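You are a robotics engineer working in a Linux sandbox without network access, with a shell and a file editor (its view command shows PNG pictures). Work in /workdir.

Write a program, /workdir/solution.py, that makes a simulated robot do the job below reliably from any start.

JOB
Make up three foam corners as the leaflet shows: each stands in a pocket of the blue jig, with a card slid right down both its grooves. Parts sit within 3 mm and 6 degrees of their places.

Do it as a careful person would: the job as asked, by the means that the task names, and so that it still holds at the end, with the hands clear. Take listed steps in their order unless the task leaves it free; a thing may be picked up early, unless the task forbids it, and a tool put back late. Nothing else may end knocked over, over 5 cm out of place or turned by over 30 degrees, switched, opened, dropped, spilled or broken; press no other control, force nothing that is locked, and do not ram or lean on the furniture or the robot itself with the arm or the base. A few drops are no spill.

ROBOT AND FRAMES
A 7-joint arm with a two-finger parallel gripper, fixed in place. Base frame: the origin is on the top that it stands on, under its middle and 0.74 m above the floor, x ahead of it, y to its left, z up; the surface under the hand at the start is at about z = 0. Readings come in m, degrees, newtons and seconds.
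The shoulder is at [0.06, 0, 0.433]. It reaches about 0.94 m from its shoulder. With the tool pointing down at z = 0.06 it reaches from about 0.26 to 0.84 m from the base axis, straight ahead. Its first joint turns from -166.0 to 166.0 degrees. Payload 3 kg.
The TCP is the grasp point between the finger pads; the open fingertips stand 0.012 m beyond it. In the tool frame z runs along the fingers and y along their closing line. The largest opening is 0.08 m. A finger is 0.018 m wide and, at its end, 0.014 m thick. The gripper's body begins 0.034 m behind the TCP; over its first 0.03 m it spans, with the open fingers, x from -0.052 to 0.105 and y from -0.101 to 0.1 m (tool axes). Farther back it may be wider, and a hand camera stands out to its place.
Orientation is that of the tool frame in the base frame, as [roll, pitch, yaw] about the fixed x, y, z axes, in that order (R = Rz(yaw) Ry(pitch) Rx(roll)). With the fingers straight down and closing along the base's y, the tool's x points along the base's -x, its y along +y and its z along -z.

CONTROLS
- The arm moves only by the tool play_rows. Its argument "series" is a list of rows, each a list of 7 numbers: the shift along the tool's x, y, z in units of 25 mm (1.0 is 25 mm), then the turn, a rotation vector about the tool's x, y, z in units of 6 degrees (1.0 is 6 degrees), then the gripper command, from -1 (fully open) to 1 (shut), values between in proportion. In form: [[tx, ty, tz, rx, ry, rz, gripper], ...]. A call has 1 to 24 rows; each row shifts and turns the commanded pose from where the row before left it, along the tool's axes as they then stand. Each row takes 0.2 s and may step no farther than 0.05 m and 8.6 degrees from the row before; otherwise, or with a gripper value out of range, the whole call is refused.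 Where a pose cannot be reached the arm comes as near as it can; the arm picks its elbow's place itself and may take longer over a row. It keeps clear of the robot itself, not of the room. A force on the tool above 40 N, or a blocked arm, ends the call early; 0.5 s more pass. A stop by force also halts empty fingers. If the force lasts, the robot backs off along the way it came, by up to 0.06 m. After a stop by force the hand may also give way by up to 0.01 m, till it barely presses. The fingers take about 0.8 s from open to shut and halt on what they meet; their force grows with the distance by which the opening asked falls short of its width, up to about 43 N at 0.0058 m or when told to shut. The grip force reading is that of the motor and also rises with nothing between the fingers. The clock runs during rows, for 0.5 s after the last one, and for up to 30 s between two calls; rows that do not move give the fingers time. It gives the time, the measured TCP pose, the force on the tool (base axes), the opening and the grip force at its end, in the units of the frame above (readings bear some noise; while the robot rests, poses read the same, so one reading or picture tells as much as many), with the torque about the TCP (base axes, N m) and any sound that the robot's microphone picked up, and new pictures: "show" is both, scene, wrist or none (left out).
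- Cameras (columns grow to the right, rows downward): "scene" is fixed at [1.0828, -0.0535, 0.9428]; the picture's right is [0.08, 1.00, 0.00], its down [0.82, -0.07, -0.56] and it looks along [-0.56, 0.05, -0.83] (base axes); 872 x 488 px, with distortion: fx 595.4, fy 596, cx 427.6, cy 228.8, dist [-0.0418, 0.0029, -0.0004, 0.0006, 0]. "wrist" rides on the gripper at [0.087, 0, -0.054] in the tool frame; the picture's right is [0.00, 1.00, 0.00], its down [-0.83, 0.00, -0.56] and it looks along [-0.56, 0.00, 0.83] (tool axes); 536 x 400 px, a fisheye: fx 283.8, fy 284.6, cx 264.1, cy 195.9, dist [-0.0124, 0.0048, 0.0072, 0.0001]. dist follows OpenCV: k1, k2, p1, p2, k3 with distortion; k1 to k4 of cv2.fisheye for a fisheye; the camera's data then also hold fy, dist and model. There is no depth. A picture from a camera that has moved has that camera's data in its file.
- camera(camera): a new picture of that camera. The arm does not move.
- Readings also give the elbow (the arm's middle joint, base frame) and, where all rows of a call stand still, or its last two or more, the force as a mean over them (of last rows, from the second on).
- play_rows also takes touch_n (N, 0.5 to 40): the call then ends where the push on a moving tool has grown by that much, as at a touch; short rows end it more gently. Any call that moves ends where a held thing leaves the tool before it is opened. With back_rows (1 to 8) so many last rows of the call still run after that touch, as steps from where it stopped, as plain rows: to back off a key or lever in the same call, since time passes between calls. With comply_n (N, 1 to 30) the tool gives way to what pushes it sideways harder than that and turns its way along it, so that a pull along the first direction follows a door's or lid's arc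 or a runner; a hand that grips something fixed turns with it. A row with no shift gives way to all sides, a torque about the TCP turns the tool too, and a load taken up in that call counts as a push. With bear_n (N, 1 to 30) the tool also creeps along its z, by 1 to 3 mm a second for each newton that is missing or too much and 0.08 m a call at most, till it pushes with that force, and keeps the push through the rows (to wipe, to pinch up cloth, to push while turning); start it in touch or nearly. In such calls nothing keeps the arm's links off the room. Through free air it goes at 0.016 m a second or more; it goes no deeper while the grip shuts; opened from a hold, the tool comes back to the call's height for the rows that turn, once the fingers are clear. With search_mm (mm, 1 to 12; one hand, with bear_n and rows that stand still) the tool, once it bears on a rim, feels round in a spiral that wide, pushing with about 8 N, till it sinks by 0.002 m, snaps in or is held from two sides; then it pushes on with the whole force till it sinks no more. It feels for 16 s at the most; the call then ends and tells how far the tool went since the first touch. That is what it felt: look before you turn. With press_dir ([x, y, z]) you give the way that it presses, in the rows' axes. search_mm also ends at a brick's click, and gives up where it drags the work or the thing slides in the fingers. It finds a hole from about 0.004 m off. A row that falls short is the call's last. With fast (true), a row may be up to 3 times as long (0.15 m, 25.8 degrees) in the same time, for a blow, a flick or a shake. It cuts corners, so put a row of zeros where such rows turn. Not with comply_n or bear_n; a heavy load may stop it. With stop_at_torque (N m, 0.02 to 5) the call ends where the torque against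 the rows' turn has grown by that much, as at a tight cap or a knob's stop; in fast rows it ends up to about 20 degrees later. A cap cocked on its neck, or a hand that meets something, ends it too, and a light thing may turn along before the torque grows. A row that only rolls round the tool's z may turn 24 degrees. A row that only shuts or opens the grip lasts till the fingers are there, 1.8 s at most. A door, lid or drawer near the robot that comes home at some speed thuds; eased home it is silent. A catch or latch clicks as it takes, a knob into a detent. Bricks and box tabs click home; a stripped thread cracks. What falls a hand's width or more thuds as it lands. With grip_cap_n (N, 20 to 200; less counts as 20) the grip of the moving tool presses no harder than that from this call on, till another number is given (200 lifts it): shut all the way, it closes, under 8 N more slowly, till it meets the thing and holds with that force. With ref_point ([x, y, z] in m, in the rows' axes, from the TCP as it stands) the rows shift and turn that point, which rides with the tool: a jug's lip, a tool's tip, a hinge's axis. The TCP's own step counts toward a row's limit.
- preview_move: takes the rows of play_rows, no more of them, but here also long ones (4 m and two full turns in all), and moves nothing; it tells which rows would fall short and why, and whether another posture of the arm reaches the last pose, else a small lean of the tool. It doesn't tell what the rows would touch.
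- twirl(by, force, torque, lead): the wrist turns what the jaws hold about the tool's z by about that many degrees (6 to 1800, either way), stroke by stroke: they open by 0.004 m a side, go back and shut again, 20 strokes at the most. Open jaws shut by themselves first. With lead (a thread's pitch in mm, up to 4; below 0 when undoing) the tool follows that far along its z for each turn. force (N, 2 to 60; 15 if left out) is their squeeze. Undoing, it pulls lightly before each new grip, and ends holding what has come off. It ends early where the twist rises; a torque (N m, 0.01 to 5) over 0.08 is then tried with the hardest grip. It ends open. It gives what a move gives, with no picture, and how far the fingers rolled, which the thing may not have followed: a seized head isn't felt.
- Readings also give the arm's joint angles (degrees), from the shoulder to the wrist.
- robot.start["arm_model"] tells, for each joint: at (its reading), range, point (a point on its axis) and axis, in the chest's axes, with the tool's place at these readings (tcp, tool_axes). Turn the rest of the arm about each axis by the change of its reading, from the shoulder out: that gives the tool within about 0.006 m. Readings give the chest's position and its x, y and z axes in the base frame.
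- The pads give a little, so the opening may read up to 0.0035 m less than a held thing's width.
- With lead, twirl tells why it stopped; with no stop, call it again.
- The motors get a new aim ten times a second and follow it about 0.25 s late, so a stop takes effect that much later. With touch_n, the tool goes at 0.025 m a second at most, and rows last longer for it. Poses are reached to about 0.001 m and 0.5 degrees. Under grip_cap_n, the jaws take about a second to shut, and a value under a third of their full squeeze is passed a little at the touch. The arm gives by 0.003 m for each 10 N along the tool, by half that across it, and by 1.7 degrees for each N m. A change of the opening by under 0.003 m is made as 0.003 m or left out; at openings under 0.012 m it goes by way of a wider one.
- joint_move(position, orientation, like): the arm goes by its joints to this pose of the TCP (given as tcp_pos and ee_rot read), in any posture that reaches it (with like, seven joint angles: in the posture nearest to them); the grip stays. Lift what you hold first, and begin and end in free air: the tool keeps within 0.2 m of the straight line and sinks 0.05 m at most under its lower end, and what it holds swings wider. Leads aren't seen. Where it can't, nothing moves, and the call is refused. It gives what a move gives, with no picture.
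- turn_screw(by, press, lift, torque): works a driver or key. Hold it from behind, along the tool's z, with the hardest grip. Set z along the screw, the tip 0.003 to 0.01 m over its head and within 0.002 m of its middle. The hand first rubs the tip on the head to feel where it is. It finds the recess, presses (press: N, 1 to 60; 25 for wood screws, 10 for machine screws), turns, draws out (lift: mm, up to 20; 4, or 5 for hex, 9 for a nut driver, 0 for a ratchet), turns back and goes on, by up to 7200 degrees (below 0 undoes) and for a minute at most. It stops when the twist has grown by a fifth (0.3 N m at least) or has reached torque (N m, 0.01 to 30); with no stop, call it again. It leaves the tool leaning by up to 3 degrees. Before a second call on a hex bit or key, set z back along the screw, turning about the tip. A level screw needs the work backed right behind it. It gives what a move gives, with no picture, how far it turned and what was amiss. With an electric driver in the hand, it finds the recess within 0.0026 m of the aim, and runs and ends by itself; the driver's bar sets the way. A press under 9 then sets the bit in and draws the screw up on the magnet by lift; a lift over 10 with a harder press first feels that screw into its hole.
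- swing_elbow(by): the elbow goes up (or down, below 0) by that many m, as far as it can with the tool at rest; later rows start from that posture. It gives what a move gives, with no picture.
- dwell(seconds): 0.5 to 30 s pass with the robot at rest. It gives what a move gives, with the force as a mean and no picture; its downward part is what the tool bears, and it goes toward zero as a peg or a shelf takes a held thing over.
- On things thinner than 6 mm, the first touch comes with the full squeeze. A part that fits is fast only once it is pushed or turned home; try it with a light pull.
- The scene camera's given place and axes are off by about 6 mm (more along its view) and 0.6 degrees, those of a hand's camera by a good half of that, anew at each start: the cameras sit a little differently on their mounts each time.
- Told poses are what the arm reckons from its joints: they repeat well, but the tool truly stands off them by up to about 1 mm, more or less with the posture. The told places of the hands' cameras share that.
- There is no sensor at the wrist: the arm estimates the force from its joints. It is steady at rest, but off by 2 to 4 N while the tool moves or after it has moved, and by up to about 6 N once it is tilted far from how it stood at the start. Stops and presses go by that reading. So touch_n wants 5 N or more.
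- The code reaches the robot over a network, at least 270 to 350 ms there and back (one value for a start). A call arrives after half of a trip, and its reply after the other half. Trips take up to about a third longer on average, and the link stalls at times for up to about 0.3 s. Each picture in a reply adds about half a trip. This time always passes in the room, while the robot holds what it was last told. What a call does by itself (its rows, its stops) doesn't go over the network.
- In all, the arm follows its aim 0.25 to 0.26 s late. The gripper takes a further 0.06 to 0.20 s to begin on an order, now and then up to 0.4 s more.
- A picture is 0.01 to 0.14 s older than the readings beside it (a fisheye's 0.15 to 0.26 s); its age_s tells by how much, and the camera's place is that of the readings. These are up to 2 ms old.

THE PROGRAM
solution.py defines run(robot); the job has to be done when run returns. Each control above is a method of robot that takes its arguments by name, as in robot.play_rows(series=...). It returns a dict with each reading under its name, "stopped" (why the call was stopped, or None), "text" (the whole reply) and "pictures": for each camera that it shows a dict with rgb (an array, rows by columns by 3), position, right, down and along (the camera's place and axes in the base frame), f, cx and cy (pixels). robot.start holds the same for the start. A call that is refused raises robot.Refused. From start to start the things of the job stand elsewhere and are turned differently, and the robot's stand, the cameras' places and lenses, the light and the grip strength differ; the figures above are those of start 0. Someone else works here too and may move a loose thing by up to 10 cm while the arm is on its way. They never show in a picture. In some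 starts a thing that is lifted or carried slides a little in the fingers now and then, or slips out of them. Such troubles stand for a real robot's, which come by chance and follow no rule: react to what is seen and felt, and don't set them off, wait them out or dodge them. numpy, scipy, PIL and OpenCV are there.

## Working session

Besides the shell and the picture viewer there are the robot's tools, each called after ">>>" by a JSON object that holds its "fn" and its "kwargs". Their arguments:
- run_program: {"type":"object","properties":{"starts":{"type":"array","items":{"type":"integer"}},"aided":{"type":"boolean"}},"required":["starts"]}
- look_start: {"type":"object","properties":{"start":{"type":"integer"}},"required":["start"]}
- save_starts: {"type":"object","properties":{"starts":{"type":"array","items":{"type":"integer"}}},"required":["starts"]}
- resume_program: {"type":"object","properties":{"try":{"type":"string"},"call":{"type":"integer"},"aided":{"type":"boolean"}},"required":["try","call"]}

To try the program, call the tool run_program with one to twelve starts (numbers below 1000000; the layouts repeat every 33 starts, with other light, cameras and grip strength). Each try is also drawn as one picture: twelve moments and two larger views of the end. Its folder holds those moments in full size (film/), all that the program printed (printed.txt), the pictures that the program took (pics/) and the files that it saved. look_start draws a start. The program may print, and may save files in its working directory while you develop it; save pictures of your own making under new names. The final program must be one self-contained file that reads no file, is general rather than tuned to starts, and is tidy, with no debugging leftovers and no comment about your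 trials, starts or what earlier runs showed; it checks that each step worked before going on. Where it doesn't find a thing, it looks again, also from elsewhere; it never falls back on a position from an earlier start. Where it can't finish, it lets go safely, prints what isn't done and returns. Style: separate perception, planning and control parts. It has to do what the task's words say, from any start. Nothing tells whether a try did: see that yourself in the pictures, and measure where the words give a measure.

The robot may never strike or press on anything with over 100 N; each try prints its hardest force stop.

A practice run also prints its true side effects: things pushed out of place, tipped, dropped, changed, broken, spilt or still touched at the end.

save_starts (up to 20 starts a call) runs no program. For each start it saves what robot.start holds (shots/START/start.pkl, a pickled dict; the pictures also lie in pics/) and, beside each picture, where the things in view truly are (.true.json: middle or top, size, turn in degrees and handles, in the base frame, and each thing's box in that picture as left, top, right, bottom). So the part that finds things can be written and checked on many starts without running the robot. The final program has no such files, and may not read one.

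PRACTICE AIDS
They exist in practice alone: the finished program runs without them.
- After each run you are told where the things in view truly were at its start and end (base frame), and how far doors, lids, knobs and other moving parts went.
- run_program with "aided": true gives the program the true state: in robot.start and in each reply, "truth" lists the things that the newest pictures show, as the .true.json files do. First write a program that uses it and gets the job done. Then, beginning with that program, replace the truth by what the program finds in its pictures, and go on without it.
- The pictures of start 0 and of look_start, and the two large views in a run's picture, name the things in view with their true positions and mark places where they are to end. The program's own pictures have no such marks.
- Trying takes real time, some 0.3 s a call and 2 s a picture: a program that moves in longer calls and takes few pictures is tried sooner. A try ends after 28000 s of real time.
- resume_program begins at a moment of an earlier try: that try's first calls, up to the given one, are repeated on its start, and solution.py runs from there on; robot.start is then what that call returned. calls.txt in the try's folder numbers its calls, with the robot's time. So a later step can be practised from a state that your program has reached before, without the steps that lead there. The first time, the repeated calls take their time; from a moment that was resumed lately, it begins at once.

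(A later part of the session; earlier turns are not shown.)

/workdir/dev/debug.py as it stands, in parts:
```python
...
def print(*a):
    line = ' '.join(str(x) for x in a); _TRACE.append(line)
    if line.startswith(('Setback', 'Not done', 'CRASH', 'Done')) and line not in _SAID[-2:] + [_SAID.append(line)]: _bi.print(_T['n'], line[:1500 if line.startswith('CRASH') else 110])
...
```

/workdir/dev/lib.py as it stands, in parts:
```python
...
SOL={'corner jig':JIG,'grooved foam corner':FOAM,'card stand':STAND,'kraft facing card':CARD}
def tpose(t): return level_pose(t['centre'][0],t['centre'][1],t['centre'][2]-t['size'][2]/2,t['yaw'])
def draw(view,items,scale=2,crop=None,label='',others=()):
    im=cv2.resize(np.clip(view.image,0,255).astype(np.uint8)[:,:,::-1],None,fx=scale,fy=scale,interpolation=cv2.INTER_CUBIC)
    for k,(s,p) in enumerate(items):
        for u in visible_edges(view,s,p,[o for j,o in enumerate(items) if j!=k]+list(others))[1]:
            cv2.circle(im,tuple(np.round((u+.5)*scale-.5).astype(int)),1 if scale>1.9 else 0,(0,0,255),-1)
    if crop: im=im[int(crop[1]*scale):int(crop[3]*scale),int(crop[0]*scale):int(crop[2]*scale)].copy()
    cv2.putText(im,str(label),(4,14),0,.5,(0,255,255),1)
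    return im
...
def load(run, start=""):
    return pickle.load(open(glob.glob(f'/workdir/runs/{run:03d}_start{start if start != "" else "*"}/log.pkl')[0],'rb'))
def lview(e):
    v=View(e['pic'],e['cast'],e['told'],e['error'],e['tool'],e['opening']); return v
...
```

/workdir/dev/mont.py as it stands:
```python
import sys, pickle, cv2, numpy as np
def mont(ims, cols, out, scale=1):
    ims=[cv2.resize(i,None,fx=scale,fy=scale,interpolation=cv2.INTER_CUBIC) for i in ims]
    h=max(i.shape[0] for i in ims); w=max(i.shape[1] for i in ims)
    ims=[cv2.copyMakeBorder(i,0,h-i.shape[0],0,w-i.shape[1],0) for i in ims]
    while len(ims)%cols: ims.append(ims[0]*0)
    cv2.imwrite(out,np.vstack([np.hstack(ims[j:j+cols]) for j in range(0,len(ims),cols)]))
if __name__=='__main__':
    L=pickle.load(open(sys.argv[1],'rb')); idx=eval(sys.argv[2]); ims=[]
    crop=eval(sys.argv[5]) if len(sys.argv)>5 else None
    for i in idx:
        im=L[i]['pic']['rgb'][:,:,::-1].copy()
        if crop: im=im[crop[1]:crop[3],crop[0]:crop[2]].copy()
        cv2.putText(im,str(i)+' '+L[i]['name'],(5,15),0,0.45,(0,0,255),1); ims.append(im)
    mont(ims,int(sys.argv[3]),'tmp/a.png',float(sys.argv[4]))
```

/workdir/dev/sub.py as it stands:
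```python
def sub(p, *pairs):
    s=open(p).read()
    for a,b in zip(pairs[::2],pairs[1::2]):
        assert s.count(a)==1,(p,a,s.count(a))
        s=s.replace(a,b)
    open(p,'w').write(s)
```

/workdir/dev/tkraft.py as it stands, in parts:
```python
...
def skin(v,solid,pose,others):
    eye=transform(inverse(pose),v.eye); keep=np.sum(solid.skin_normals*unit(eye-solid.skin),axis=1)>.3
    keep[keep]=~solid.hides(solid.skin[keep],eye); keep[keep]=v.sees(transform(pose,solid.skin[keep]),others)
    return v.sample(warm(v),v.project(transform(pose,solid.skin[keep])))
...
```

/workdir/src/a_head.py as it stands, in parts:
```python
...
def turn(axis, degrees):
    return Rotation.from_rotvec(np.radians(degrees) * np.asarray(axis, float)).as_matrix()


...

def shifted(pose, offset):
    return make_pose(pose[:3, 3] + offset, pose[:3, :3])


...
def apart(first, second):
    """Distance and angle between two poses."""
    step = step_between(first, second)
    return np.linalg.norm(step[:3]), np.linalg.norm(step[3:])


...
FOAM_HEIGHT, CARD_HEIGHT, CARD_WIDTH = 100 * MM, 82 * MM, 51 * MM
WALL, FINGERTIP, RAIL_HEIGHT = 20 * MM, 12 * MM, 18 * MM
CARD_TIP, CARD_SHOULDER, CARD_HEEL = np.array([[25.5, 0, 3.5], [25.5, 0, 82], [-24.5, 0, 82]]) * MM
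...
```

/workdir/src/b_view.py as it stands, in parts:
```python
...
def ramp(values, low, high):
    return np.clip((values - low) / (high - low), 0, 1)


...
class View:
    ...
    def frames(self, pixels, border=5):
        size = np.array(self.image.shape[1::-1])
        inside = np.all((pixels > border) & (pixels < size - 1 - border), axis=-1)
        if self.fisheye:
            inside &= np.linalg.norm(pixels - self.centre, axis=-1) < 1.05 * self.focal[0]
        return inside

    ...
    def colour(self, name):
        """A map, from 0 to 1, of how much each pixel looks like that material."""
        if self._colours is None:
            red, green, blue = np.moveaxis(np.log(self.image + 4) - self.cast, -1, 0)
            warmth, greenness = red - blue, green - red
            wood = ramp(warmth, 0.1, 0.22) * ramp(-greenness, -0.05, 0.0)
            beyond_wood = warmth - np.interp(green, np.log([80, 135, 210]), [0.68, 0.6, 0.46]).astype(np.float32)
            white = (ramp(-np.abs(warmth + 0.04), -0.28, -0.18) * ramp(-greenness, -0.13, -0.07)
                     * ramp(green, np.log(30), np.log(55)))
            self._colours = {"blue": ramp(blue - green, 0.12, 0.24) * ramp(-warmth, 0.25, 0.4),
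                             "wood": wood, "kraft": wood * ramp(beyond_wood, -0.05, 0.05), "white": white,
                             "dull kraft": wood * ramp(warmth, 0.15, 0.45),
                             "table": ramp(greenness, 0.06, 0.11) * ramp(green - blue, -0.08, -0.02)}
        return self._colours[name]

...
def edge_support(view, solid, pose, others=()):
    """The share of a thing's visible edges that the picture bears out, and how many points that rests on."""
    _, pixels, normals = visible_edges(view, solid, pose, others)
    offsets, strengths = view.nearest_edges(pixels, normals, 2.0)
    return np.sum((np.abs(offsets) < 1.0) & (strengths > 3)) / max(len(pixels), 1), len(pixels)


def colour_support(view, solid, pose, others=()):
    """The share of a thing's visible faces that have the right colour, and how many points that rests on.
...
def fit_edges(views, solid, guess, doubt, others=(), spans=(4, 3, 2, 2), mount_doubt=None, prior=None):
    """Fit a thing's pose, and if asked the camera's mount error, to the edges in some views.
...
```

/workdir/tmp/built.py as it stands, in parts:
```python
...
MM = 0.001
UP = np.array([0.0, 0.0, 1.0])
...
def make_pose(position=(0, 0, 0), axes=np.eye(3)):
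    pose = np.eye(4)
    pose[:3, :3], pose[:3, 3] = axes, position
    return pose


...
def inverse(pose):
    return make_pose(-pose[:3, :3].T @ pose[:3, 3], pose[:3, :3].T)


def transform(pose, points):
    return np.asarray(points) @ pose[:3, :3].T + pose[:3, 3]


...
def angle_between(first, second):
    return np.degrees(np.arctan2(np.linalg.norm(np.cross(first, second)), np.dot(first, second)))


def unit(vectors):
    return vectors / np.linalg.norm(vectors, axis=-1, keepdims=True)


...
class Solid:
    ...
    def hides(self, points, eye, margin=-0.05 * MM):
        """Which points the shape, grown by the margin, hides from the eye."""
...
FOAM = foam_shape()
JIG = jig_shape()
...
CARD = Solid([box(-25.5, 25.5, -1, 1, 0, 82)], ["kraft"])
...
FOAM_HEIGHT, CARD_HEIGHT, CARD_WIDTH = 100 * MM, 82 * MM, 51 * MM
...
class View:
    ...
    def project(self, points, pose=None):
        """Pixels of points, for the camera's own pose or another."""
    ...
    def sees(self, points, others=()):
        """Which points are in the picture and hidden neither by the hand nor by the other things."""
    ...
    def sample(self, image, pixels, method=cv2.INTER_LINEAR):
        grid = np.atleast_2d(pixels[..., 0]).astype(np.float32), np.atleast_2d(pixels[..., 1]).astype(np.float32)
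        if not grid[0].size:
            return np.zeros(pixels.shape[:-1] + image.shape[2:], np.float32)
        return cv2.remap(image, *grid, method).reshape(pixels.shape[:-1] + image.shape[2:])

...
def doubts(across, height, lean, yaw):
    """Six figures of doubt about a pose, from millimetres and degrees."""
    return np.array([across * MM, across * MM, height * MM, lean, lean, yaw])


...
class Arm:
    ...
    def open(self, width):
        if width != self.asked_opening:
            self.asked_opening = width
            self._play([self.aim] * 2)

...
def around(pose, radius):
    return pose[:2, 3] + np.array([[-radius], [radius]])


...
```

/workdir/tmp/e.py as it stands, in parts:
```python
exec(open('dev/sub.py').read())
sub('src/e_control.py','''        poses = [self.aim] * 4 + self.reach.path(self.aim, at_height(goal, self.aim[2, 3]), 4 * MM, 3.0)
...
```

View /workdir/tmp/a.png

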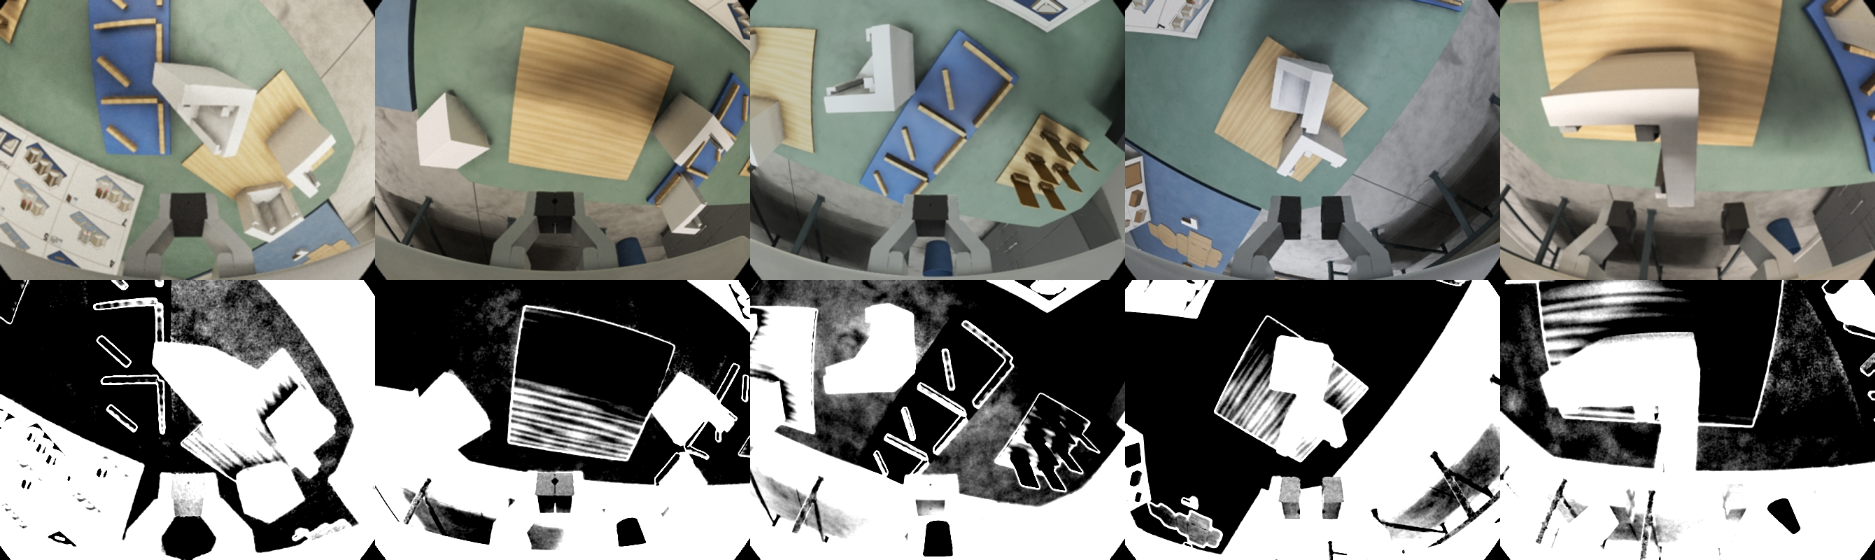

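```bash
cd /workdir; cat > dev/tpale2.py <<'EOF'
exec(open('/workdir/dev/lib.py').read())
rng=np.random.default_rng(0)
F=[];B=[];T=[]
for p in sorted(glob.glob('/workdir/runs/0[123][19]_*/log.pkl')):
    L=pickle.load(open(p,'rb')); n=0
    for i,e in enumerate(L):
        if e['name']!='look_at' or not e['truth'] or e['error'] is None: continue
        ts=[t for t in e['truth'] if 'foam' in t['name']]
        if not ts or any(t['tilt']>2 for t in ts): continue
        bs=[t for t in e['truth'] if 'board' in t['name']]
        if not bs: continue
        n+=1
        if n>3: break
        v=lview(e); lv=np.log(v.image+4)-v.cast; th=[(FOAM,tpose(t)) for t in ts]+[(JIG,tpose(t)) for t in e['truth'] if 'jig' in t['name']]
        for k,(s,pose) in enumerate(th[:len(ts)]):
            eye=transform(inverse(pose),v.eye); keep=np.sum(s.skin_normals*unit(eye-s.skin),axis=1)>0.3
            keep[keep]=~s.hides(s.skin[keep],eye); keep[keep]=v.sees(transform(pose,s.skin[keep]),th[:k]+th[k+1:])
            F.append(v.sample(lv,v.project(transform(pose,s.skin[keep]))))
        pts=transform(tpose(bs[0]),np.c_[rng.uniform(-.11,.11,(400,2)),np.full(400,.006)]); B.append(v.sample(lv,v.project(pts[v.sees(pts,th)])))
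        q=np.c_[rng.uniform(-.16,.16,(600,2)),np.zeros(600)]; q=q[np.abs(q[:,:2]).max(axis=1)>.135]
        pts=transform(tpose(bs[0]),q); T.append(v.sample(lv,v.project(pts[v.sees(pts,th)])))
F,B,T=(np.vstack(x) for x in (F,B,T))
for lo,hi in zip([20,50,80,110,140,170,200,220],[50,80,110,140,170,200,220,270]):
    s=f'{lo:3d}'
    for A,ps in ((F,[2,50,90,98]),(B,[2,10,50])):
        m=(np.exp(A[:,1])>lo)&(np.exp(A[:,1])<=hi); s+=f' | n{m.sum():5d} '+str(np.percentile(A[m,0]-A[m,2],ps) if m.sum()>5 else '')
    for A,ps in ((F,[90,98]),(T,[10,25,50])):
        m=(np.exp(A[:,1])>lo)&(np.exp(A[:,1])<=hi); s+=' | g'+str(np.percentile(A[m,1]-A[m,0],ps) if m.sum()>5 else '')
    print(s)
EOF
python3 dev/tpale2.py
```

```text
 20 | n 1593 [0.01 0.73 0.84 0.9 ] | n    0  | g[-0.11  0.  ] | g
 50 | n 4455 [-0.06  0.63  0.79  0.84] | n    8 [0.17 0.18 0.26] | g[0.01 0.03] | g[0.1  0.12 0.13]
 80 | n 3193 [-0.07  0.01  0.28  0.69] | n   26 [0.12 0.14 0.32] | g[0.02 0.04] | g[0.15 0.16 0.17]
110 | n 4816 [-0.07  0.    0.19  0.29] | n  138 [0.23 0.34 0.42] | g[0.02 0.05] | g[0.14 0.15 0.17]
140 | n 6405 [-0.07  0.    0.16  0.22] | n 1192 [0.29 0.32 0.37] | g[0.03 0.04] | g[0.13 0.14 0.15]
170 | n 4004 [-0.1   0.    0.12  0.17] | n 4875 [0.18 0.24 0.3 ] | g[0.02 0.04] | g[0.09 0.12 0.13]
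200 | n 1648 [-0.12 -0.06 -0.02  0.05] | n 5289 [0.17 0.2  0.27] | g[0.02 0.03] | g[-0.02 -0.01  0.03]
220 | n 4680 [-0.13 -0.07 -0.02 -0.  ] | n 1089 [0.15 0.17 0.22] | g[0.04 0.05] | g
```

```bash
cd /workdir; python3 - <<'EOF'
exec(open('dev/sub.py').read())
sub('src/b_view.py',
'''            self._colours = {"blue"''','''            short_of_wood = np.interp(green, np.log([110, 155, 185, 210]), [0.32, 0.25, 0.19, 0.11]) - warmth
            pale = ramp(short_of_wood, -0.03, 0.03) * ramp(-greenness, -0.1, -0.05) * ramp(warmth, -0.45, -0.3)
            self._colours = {"pale": pale.astype(np.float32), "blue"''')
EOF
cat > src/c_stray.py <<'EOF'


CARD_FACE = np.array(list(itertools.product(np.linspace(-22, 22, 7), [0], np.linspace(-37.5, 37.5, 11)))) * MM
FOAM_FRAME = 0.96 * (FOAM.edge_points - FOAM.middle)[np.abs(FOAM.edge_points[:, :2]).max(axis=1) > 44 * MM][::5]
CARD_OUTLINE = np.array([[-25.5, 0, 0], [25.5, 0, 0], [25.5, 0, 82], [-25.5, 0, 82]]) * MM
END_FOR_END = make_pose(CARD_HEIGHT * UP, np.diag([-1.0, 1.0, -1.0]))


def stray_evidence(view, solid, things):
    """A map: 1 where a card's or corner's colour shows that no known one explains, 0 where one could hide, else -1."""
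    def covered(parts):
        cover = np.zeros(view.image.shape[:2], np.uint8)
        for part, pose in parts:
            pixels = view.project(transform(pose, part.edge_points))
            cv2.fillConvexPoly(cover, cv2.convexHull(np.round(pixels).astype(np.int32)), 1)
        return cv2.dilate(cover, np.ones((5, 5), np.uint8)) > 0

    colour = view.colour("kraft" if solid is CARD else "pale")
    colour = cv2.morphologyEx(colour, cv2.MORPH_OPEN, np.ones((5, 5), np.uint8))
    hidden = covered(view.hand + [thing for thing in things if thing[0] in (FOAM, CARD)])
    alike = covered([thing for thing in things if thing[0] is solid] + view.hand * (solid is FOAM))
    return cv2.GaussianBlur((np.where(hidden, colour, 2 * colour - 1) * ~alike).astype(np.float32), (0, 0), 1.5)


def stray_hints(views, maps, area, size, count=3):
    """Places within an area where the views agree on evidence of a thing of some size, the likeliest first."""
    cell = 6 * MM
    grid = np.stack(np.meshgrid(*(np.arange(*span, cell) for span in [*area.T, (MM, 0.125)]), indexing="ij"), axis=-1)
    votes = 0
    for view, evidence in zip(views, maps):
        pixels = view.project(grid.reshape(len(grid), -1, 3))
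        vote = view.sample(evidence, pixels) * view.frames(pixels)
        votes = votes + np.minimum(vote, 3 * vote).reshape(grid.shape[:3])
    mass, hints = gaussian_filter(np.maximum(votes - len(views) / 3, 0), size / 4 / cell, mode="constant"), []
    mass *= np.exp(-(np.linalg.norm(grid[..., :2] - area.mean(axis=0), axis=-1) / 0.2) ** 2)
    while len(hints) < count and mass.max() > 0.01:
        hints.append(grid[np.unravel_index(mass.argmax(), mass.shape)])
        mass[np.linalg.norm((grid - hints[-1])[..., :2], axis=-1) < size] = 0
    return hints


def stray_guesses(views, maps, solid, hint, tribes):
    """Poses of a thing near a hint that cover the most evidence, bred from random ones; the best first."""
    def merits(middles, turns):
        axes = turns.as_matrix()
        points = middles[:, None] + (CARD_FACE if solid is CARD else FOAM_FRAME) @ axes.transpose(0, 2, 1)
        total = 10 * np.minimum(points[..., 2].min(axis=1), 0)
        for view, evidence in zip(views, maps):
            pixels, weight = view.project(points), 1.0
            if solid is CARD:
                weight = np.abs(np.sum(unit(view.eye - middles) * axes[..., 1], axis=1))
                weight *= (np.linalg.norm(view.eye - hint) / np.linalg.norm(view.eye - middles, axis=1)) ** 2
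            total += weight * (view.sample(evidence, pixels) * view.frames(pixels)).mean(axis=1)
        return total

    chance, brood = np.random.default_rng(0), 40
    middles, turns = hint + chance.normal(0, 0.01, (3000, 3)), Rotation.from_quat(chance.normal(size=(3000, 4)))
    best = np.argsort(-merits(middles, turns))[:3 * tribes:3]
    for spread in np.geomspace(1, 0.04, 22):
        parents = np.repeat(best, brood)
        steps = chance.normal(0, spread, (len(parents), 6)) * (np.arange(len(parents)) % brood > 0)[:, None]
        middles, turns = middles[parents] + 0.008 * steps[:, :3], turns[parents] * Rotation.from_rotvec(steps[:, 3:] / 3)
        scores = merits(middles, turns)
        best = scores.reshape(tribes, brood).argmax(axis=1) + brood * np.arange(tribes)
    return [make_pose(middles[i], turns[i].as_matrix()) @ make_pose(-solid.middle) for i in best[np.argsort(-scores[best])]]


def stray_likeness(views, solid, pose, things):
    edges, counts = np.array([edge_support(view, solid, pose, things) for view in views]).T
    colours, areas = np.array([colour_support(view, solid, pose, things) for view in views]).T
    return edges @ counts / (counts.sum() + 10) * ramp(colours @ areas / (areas.sum() + 10), 0.3, 0.7)


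def find_stray(views, solid, area, things):
    """The pose and the likeness of a card or corner that lies anyhow within an area and is none of the known things."""
    maps, found = [stray_evidence(view, solid, things) for view in views], []
    size, tribes, spans = (0.06, 12, (4, 3, 2, 2)) if solid is CARD else (0.09, 30, (8, 6, 4, 3, 2))
    for hint in stray_hints(views, maps, area, size):
        for guess in stray_guesses(views, maps, solid, hint, tribes)[:tribes // 3]:
            pose = fit_edges(views, solid, guess, doubts(5, 5, 6, 6), things, spans)[0]
            found.append((pose, stray_likeness(views, solid, pose, things)))
        if max(merit for _, merit in found) > 0.72:
            break
    return max(found, key=lambda item: item[1], default=(None, 0.0))
EOF
cat > dev/ttumble.py <<'EOF'
exec(open('/workdir/dev/lib.py').read())
import time
print(len(FOAM_FRAME))
cases=[(31,18,[10,11,12]),(31,19,[10,11,12]),(31,20,[16,17,18]),(31,21,[9,10,11]),(31,21,[29,30,31]),(31,21,[36,37,38]),(31,22,[10,11,12]),(31,23,[10,11,12]),(29,15,[39,40,41])]
ims=[]
for run,st,idx in cases:
    L=load(run,st); vs=[lview(L[i]) for i in idx]; T=L[idx[-1]+1 if run==31 else idx[0]]['truth']
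    at=vs[0].eye+vs[0].pose[:3,2]*(0.05-vs[0].eye[2])/vs[0].pose[2,2]
    fs=[t for t in T if 'foam' in t['name']]; x=min(fs,key=lambda t:np.linalg.norm(t['centre']-at) if run==31 else -t['tilt'])
    things=[(SOL[t['name']],tpose(t)) for t in T if t['name'] in SOL and t is not x]
    t0=time.time(); pose,m=find_stray(vs,FOAM,around(make_pose(at if run==31 else x['centre']),0.2),things)
    print(run,st,'tilt',x['tilt'],'merit %.2f'%m,pose is not None and ((transform(pose,FOAM.middle)-x['centre'])*1e3,round(angle_between(pose[:3,2],UP))),'%.1fs'%(time.time()-t0))
    ims.append(draw(vs[-1],[(FOAM,pose)] if pose is not None else [],0.7,label=f'{run}_{st}'))
mont(ims,5,'tmp/a.png')
EOF
python3 dev/ttumble.py
```

```text
97
31 18 tilt 24 merit 0.86 (array([ 0.2 ,  0.06, -0.7 ]), 24) 2.5s
31 19 tilt 6 merit 0.85 (array([-0.27, -1.56, -0.72]), 174) 2.4s
31 20 tilt 7 merit 0.90 (array([ 1.08,  0.65, -0.33]), 7) 2.3s
31 21 tilt 5 merit 0.92 (array([ 0.46, -0.64, -0.51]), 4) 2.5s
31 21 tilt 0 merit 0.92 (array([-0.46,  0.28, -0.33]), 0) 2.3s
31 21 tilt 90 merit 0.43 (array([141.3 ,  21.25,  32.48]), 83) 6.8s
31 22 tilt 10 merit 0.93 (array([-0.21,  0.12, -0.49]), 10) 2.6s
31 23 tilt 0 merit 0.39 (array([ -7.18,  41.77, -10.02]), 128) 6.5s
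29 15 tilt 90 merit 0.58 (array([ 3.68, -0.65, -0.43]), 90) 7.4s
```

View /workdir/tmp/a.png

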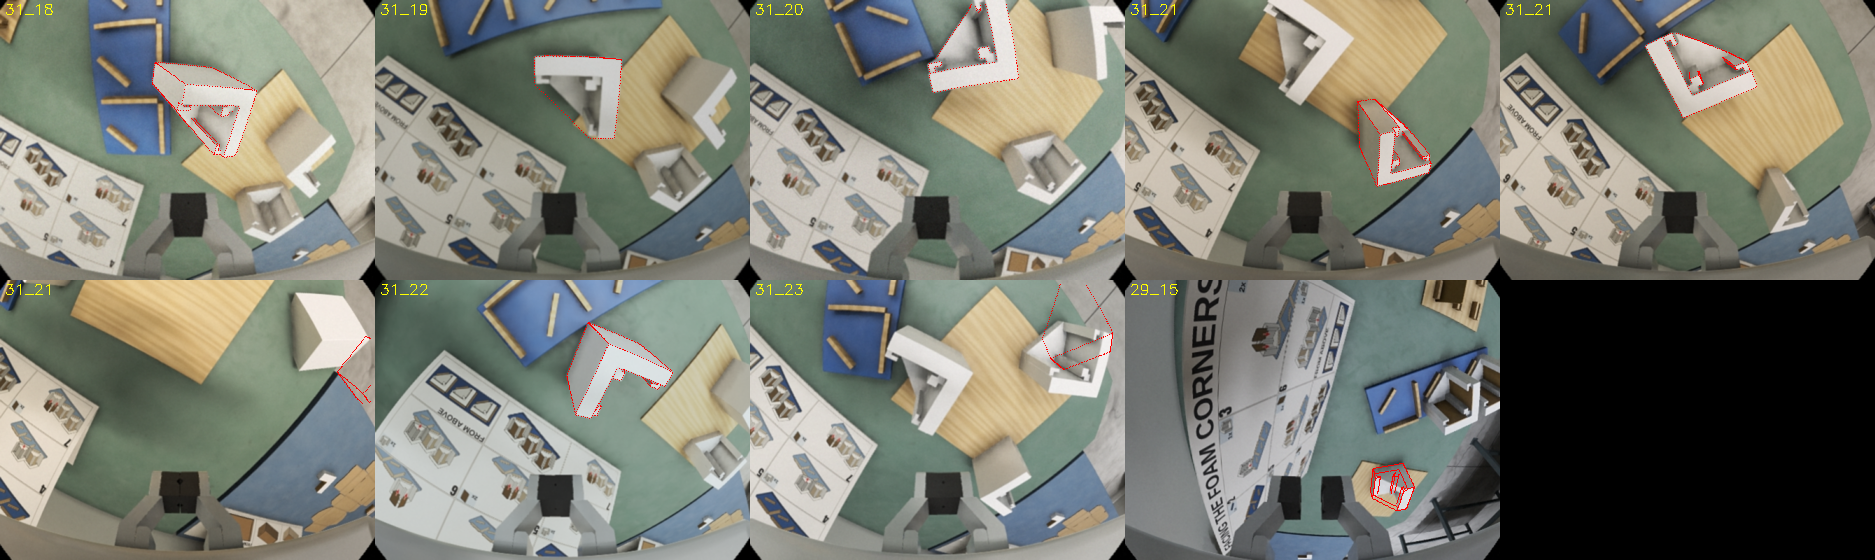

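```bash
cd /workdir; cp -r src tmp/src_before_tumble; python3 - <<'EOF'
exec(open('dev/sub.py').read())
s=open('src/c_stray.py').read()
i=s.index('def stray_likeness')
s=s[:i]+'''def fit_stray(views, solid, guess, things):
    """A thing's pose near a guess, its likeness there, and the weight of the edges that bear it out."""
    pose = fit_edges(views, solid, guess, doubts(5, 5, 6, 6), things, (8, 6, 4, 3, 2) if solid is FOAM else (4, 3, 2, 2))[0]
    edges, counts = np.array([edge_support(view, solid, pose, things) for view in views]).T
    colours, areas = np.array([colour_support(view, solid, pose, things) for view in views]).T
    merit = edges @ counts / (counts.sum() + 10) * ramp(colours @ areas / (areas.sum() + 10), 0.3, 0.7)
    return pose, merit, (merit - 0.5) * (counts.sum() if merit > 0.5 else 1)


def find_stray(views, solid, area, things):
    """The pose and the likeness of a card or corner that lies anyhow within an area and is none of the known things."""
    maps, fits = [stray_evidence(view, solid, things) for view in views], [(None, 0.0, -1.0)]
    size, tribes, lookalikes = (0.09, 30, FOAM_LOOKALIKES) if solid is FOAM else (0.06, 12, [])
    for hint in stray_hints(views, maps, area, size):
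        guesses = stray_guesses(views, maps, solid, hint, tribes)
        guesses = [guess for i, guess in enumerate(guesses) if all(apart(guess, other)[1] > 5 for other in guesses[:i])]
        near = [fit_stray(views, solid, guess, things) for guess in guesses[:tribes // 3]]
        best = max(near, key=lambda fit: fit[2])[0]
        fits += near + [fit_stray(views, solid, best @ change, things) for change in lookalikes]
        if max(fit[1] for fit in fits) > 0.72:
            break
    return max(fits, key=lambda fit: fit[2])[:2]
'''
s=s.replace('''END_FOR_END = make_pose(CARD_HEIGHT * UP, np.diag([-1.0, 1.0, -1.0]))
''','''END_FOR_END = turn_about(CARD.middle, [0, 1, 0], 180)
FOAM_LOOKALIKES = [turn_about(FOAM.middle, -APEX, 180)] + [
    turn_about(np.array([-45, 45, 0]) * MM, unit(np.array([1.0, -1.0, 1.0])), angle) for angle in (120, -120)]
''')
open('src/c_stray.py','w').write(s)
sub('src/a_head.py','''def shifted(pose, offset):''','''def turn_about(point, axis, degrees):
    return make_pose(point, turn(axis, degrees)) @ make_pose(-point)


def shifted(pose, offset):''',
"WALL, FINGERTIP, RAIL_HEIGHT = 20 * MM, 12 * MM, 18 * MM",
"WALL, WALL_AND_LIP, FINGERTIP, RAIL_HEIGHT = 20 * MM, 29.5 * MM, 12 * MM, 18 * MM\nAPEX, WALL_WAYS = unit(np.array([-1.0, 1.0, 0.0])), np.array([[1.0, 0, 0], [0, -1.0, 0]])")
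EOF
python3 dev/ttumble.py; cat dev/tstray.py | head -30
```

```text
97
31 18 tilt 24 merit 0.86 (array([ 0.2 ,  0.06, -0.7 ]), 24) 2.6s
31 19 tilt 6 merit 0.84 (array([-0.23, -1.58, -0.68]), 6) 2.4s
31 20 tilt 7 merit 0.89 (array([ 1.06,  0.62, -0.22]), 7) 2.6s
31 21 tilt 5 merit 0.92 (array([ 0.43, -0.64, -0.48]), 4) 2.6s
31 21 tilt 0 merit 0.92 (array([-0.51,  0.28, -0.16]), 0) 2.4s
31 21 tilt 90 merit 0.49 (array([151.6 ,  10.5 ,  31.09]), 90) 7.0s
31 22 tilt 10 merit 0.93 (array([-0.2 ,  0.12, -0.5 ]), 10) 2.8s
31 23 tilt 0 merit 0.39 (array([ -7.18,  41.77, -10.02]), 128) 6.8s
29 15 tilt 90 merit 0.93 (array([ 3.41, -0.71, -0.37]), 90) 2.5s
exec(open('/workdir/dev/lib.py').read())
import time
def known(e):
    T=[]; S=[]
    for t in e['truth']:
        if t['name'] in SOL:
            if t['name']=='kraft facing card' and (t['tilt']>5): S.append(t)
            else: T.append((SOL[t['name']],tpose(t)))
    return T,S
ims=[]
for run,st,idx in ((15,4,[32,33]),(19,14,[18,19,20]),(19,15,[27,28,29]),(20,2,[8,9,10])):
    L=load(run,st); V=[lview(L[i]) for i in idx]; T,S=known(L[idx[-1]])
    t0=time.time(); c=np.array(S[0]['centre']); r=find_stray(V,c[:2]+np.array([[-.2],[.17]]),T)
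    print(run,st,S[0],'%.1fs'%(time.time()-t0))
    if r: print('  ',(transform(r[0],CARD.middle)-c)*1e3,'tilt',angle_between(r[0][:3,2],UP),'merit',r[1])
    for v in V:
        u=v.project(c); crop=(max(0,u[0]-100),max(0,u[1]-80),u[0]+100,u[1]+80)
        ims.append(draw(v,[(CARD,r[0])] if r else [],2,crop,f'{run}_{st}',T))
        ev=stray_evidence(v,T); ims.append(cv2.resize(np.dstack([(ev*127+127).astype(np.uint8)]*3)[int(crop[1]):int(crop[3]),int(crop[0]):int(crop[2])],None,fx=2,fy=2))
mont(ims,4,'/workdir/tmp/a.png')
```

```bash
cd /workdir; ls; wc -l src/*.py dev/*; cat src/a_head.py
```

```text
dev
pics
runs
shots
solution.py
src
start0
tmp
   227 src/a_head.py
   235 src/b_view.py
   280 src/c_find.py
    91 src/c_stray.py
   305 src/d_plan.py
   120 src/d_stray.py
   125 src/e_control.py
   218 src/f_scout.py
   450 src/g_job.py
    55 dev/base.py
     4 dev/build.sh
    22 dev/colours.py
   103 dev/debug.py
    23 dev/exp1.py
    43 dev/exp2.py
    25 dev/exp3.py
    30 dev/exp4.py
    21 dev/exp5.py
    16 dev/exp6.py
    64 dev/fitgeo.py
    69 dev/geo.py
    45 dev/inject.py
    25 dev/lib.py
    15 dev/mont.py
    29 dev/reach.py
     6 dev/show.py
    17 dev/slides.py
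    16 dev/strips.py
     6 dev/sub.py
     9 dev/t1.py
     8 dev/t2.py
    18 dev/t3.py
    18 dev/t4.py
    15 dev/t5.py
    14 dev/t6.py
    19 dev/tcard.py
    21 dev/tcard2.py
    15 dev/tfind.py
    24 dev/tkraft.py
    34 dev/tkraft2.py
    23 dev/tlow.py
     9 dev/tpale.py
    29 dev/tpale2.py
    14 dev/tplan.py
    18 dev/tproud.py
     4 dev/tr.sh
    20 dev/tstray.py
    14 dev/ttumble.py
    28 dev/twhite.py
    25 dev/wb.py
  3064 total
"""Make up three foam corners: stand each in a pocket of the jig and slide a card down both grooves.

The file has five parts: the shapes of the things, perception, planning, control, and the job's steps.
Lengths are in metres, angles in degrees, and a pose is a 4 x 4 matrix in the base frame.
"""
import contextlib
import itertools

import cv2
import numpy as np
from scipy.ndimage import gaussian_filter
from scipy.optimize import least_squares
from scipy.spatial.transform import Rotation
from scipy.stats import siegelslopes

MM = 0.001
UP = np.array([0.0, 0.0, 1.0])


class Trouble(Exception):
    """A step of the job could not be done."""


# ======================================================================================
# Poses and shapes
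# ======================================================================================

def turn(axis, degrees):
    return Rotation.from_rotvec(np.radians(degrees) * np.asarray(axis, float)).as_matrix()


def make_pose(position=(0, 0, 0), axes=np.eye(3)):
    pose = np.eye(4)
    pose[:3, :3], pose[:3, 3] = axes, position
    return pose


def level_pose(x, y, z, yaw=0.0):
    return make_pose((x, y, z), turn(UP, yaw))


def inverse(pose):
    return make_pose(-pose[:3, :3].T @ pose[:3, 3], pose[:3, :3].T)


def transform(pose, points):
    return np.asarray(points) @ pose[:3, :3].T + pose[:3, 3]


def turn_about(point, axis, degrees):
    return make_pose(point, turn(axis, degrees)) @ make_pose(-point)


def shifted(pose, offset):
    return make_pose(pose[:3, 3] + offset, pose[:3, :3])


def step_pose(step):
    """The pose of a step [x, y, z, rotation vector in degrees]."""
    return make_pose(step[:3], Rotation.from_rotvec(step[3:], degrees=True).as_matrix())


def step_between(first, second):
    """The step, in the axes of the first pose, that leads to the second."""
    change = inverse(first) @ second
    return np.r_[change[:3, 3], Rotation.from_matrix(change[:3, :3]).as_rotvec(degrees=True)]


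def apart(first, second):
    """Distance and angle between two poses."""
    step = step_between(first, second)
    return np.linalg.norm(step[:3]), np.linalg.norm(step[3:])


def yaw_of(pose):
    return np.degrees(np.arctan2(pose[1, 0] - pose[0, 1], pose[0, 0] + pose[1, 1]))


def angle_between(first, second):
    return np.degrees(np.arctan2(np.linalg.norm(np.cross(first, second)), np.dot(first, second)))


def unit(vectors):
    return vectors / np.linalg.norm(vectors, axis=-1, keepdims=True)


def prism(outline, low, high):
    """An upright convex prism from measures in millimetres, its outline made anticlockwise."""
    outline = np.array(outline, float) * MM
    following = np.roll(outline, -1, axis=0)
    if np.sum(outline[:, 0] * following[:, 1] - outline[:, 1] * following[:, 0]) < 0:
        outline = outline[::-1]
    return outline, low * MM, high * MM


def box(x0, x1, y0, y1, z0, z1):
    return prism([(x0, y0), (x1, y0), (x1, y1), (x0, y1)], z0, z1)


class Solid:
    """A rigid shape made of prisms, with points along its outer edges and over its faces."""

    def __init__(self, prisms, colours=None, edge_gap=3 * MM, skin_gap=8 * MM):
        self.prisms = prisms
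        self.hulls = [self._planes(*p) for p in prisms]
        self.corners = np.array([[*xy, z] for outline, *levels in prisms for xy in outline for z in levels])
        self.middle = (self.corners.min(axis=0) + self.corners.max(axis=0)) / 2
        self.edge_points, self.edge_ways, self.edge_faces = self._edges(np.broadcast_to(edge_gap, len(prisms)))
        self.skin, self.skin_normals, owners = self._skin(skin_gap)
        self.skin_colours = np.array(colours or [""] * len(prisms))[owners]

    @staticmethod
    def _planes(outline, low, high):
        sides = np.roll(outline, -1, axis=0) - outline
        normals = unit(np.c_[sides[:, 1], -sides[:, 0], np.zeros(len(sides))])
        return np.vstack([normals, UP, -UP]), np.r_[(normals[:, :2] * outline).sum(axis=1), high, -low]

    def _edges(self, gaps):
        found = []
        for (outline, low, high), (normals, _), gap in zip(self.prisms, self.hulls, gaps):
            for i, (a, b) in enumerate(zip(outline, np.roll(outline, -1, axis=0))):
                for start, end, other in (([*a, high], [*b, high], UP), ([*a, low], [*b, low], -UP),
                                          ([*a, low], [*a, high], normals[(i - 1) % len(outline)])):
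                    span = np.subtract(end, start)
                    count = max(1, round(np.linalg.norm(span) / gap))
                    found += [(start + span * (k + 0.5) / count, unit(span), normals[i], other)
                              for k in range(count)]
        points, ways, first, second = (np.array(column) for column in zip(*found))
        free = np.ones(len(points), bool)
        for one, other in ((first, second), (second, first)):
            free &= self.distance(points + 0.3 * MM * one - 0.1 * MM * other) > 0
        return points[free], ways[free], np.stack([first, second], axis=1)[free]

    def _skin(self, gap):
        def spread(length):
            count = max(1, round(length / gap))
            return (np.arange(count) + 0.5) / count * length

        found = []
        for owner, ((outline, low, high), (normals, limits)) in enumerate(zip(self.prisms, self.hulls)):
            for a, b, normal in zip(outline, np.roll(outline, -1, axis=0), normals):
                found += [([*(a + unit(b - a) * s), low + h], normal, owner)
                          for s in spread(np.linalg.norm(b - a)) for h in spread(high - low)]
            axes = np.array([unit(outline[1] - outline[0]), -normals[0, :2]])
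            flat = outline @ axes.T
            for offset in itertools.product(*(spread(size) for size in np.ptp(flat, axis=0))):
                xy = (flat.min(axis=0) + offset) @ axes
                if np.all(normals[:-2, :2] @ xy < limits[:-2]):
                    found += [([*xy, high], UP, owner), ([*xy, low], -UP, owner)]
        points, normals, owners = (np.array(column) for column in zip(*found))
        free = self.distance(points + 0.3 * MM * normals) > 0
        return points[free], normals[free], owners[free]

    def distance(self, points):
        """How far points lie outside the shape (below 0 inside)."""
        return np.min([(points @ normals.T - limits).max(axis=1) for normals, limits in self.hulls], axis=0)

    def hides(self, points, eye, margin=-0.05 * MM):
        """Which points the shape, grown by the margin, hides from the eye."""
        hidden = np.zeros(len(points), bool)
        sight = eye - points
        for normals, limits in self.hulls:
            rate = sight @ normals.T
            rate[np.abs(rate) < 1e-12] = 1e-12
            crossing = (limits + margin - points @ normals.T) / rate
            enter = np.where(rate < 0, crossing, 0).max(axis=1)
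            leave = np.where(rate > 0, crossing, 1).min(axis=1)
            hidden |= np.maximum(enter, 0) < np.minimum(leave, 1)
        return hidden


def foam_shape():
    """Origin under the middle; wall 0 runs along x at +y, wall 1 along y at -x."""
    def from_apex(outline, low, high):
        return prism([(u - 45, 45 - v) for u, v in outline], low, high)

    def block(u0, u1, v0, v1, low, high):
        return from_apex([(u0, v0), (u1, v0), (u1, v1), (u0, v1)], low, high)

    wall_and_lip = [(0, 90, 0, 20, 0, 100), (84, 90, 20, 24.8, 18, 92), (76, 90, 24.8, 29.5, 18, 92)]
    prisms = [block(*b) for b in wall_and_lip] + [block(*b[2:4], *b[:2], *b[4:]) for b in wall_and_lip]
    prisms += [block(20, 30, 20, 30, 18, 92), block(24.8, 36, 24.8, 36, 18, 92),
               from_apex([(0, 0), (90, 0), (90, 29.5), (29.5, 90), (0, 90)], 0, 18)]
    return Solid(prisms, ["white"] * len(prisms))


def jig_shape():
    prisms = [box(-172.5, 172.5, -60, 60, 0, 14)]
    along, across = unit(np.array([1.0, 1.0])), unit(np.array([1.0, -1.0]))
    for x in (-113, 0, 113):
        bar = [np.array([x, 0]) + along * a + across * b
               for a, b in ((-30.5, 27.4), (30.5, 27.4), (30.5, 34.4), (-30.5, 34.4))]
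        prisms += [box(x - 50.7, x - 43.7, -44.3, 42.7, 14, 30), box(x - 42.7, x + 44.3, 43.7, 50.7, 14, 30),
                   prism(bar, 14, 26)]
    return Solid(prisms, ["blue"] + ["wood"] * 9, edge_gap=4 * MM)


def stand_shape():
    prisms = [box(-85, 85, -85, 85, 0, 6)]
    for x, y in itertools.product((-42, 42), (-55, 0, 55)):
        prisms += [box(x - 19, x + 19, y + side * 1.4, y + side * 8.4, 6, 24) for side in (-1, 1)]
    return Solid(prisms, ["wood"] * len(prisms), edge_gap=[3 * MM] + [12 * MM] * (len(prisms) - 1))


def finger_shape(side):
    """One finger in the tool's frame, with the jaws shut."""
    return Solid([box(-9, 9, 0, side * 14, -10, 12), box(-10, 10, side * 4, side * 20, -20, -10),
                  box(-11, 11, side * 8, side * 27, -36, -20)], edge_gap=5 * MM)


FOAM = foam_shape()
JIG = jig_shape()
STAND = stand_shape()
CARD = Solid([box(-25.5, 25.5, -1, 1, 0, 82)], ["kraft"])
FINGERS = {side: finger_shape(side) for side in (-1, 1)}
PALM = Solid([box(-21, 21, -101, 101, -60, -34), box(-32, 32, -103, 103, -125, -60)], edge_gap=8 * MM)
HAND_FITTINGS = Solid([box(-52, -20, -20, 20, -95, -50), box(72, 116, -20, 20, -90, -42),
                       box(30, 75, -10, 10, -112, -62), box(-55, 55, -55, 55, -270, -125)], edge_gap=8 * MM)

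FOAM_HEIGHT, CARD_HEIGHT, CARD_WIDTH = 100 * MM, 82 * MM, 51 * MM
WALL, WALL_AND_LIP, FINGERTIP, RAIL_HEIGHT = 20 * MM, 29.5 * MM, 12 * MM, 18 * MM
APEX, WALL_WAYS = unit(np.array([-1.0, 1.0, 0.0])), np.array([[1.0, 0, 0], [0, -1.0, 0]])
CARD_TIP, CARD_SHOULDER, CARD_HEEL = np.array([[25.5, 0, 3.5], [25.5, 0, 82], [-24.5, 0, 82]]) * MM
POCKETS = [level_pose((x + 3.1) * MM, -3.1 * MM, 14 * MM) for x in (-113, 0, 113)]
GROOVES = [level_pose(12 * MM, 22.6 * MM, 18 * MM), level_pose(-22.6 * MM, -12 * MM, 18 * MM, 90)]
SLOTS = [level_pose(x * MM, y * MM, 6 * MM) for x, y in itertools.product((-42, 42), (-55, 0, 55))]
```

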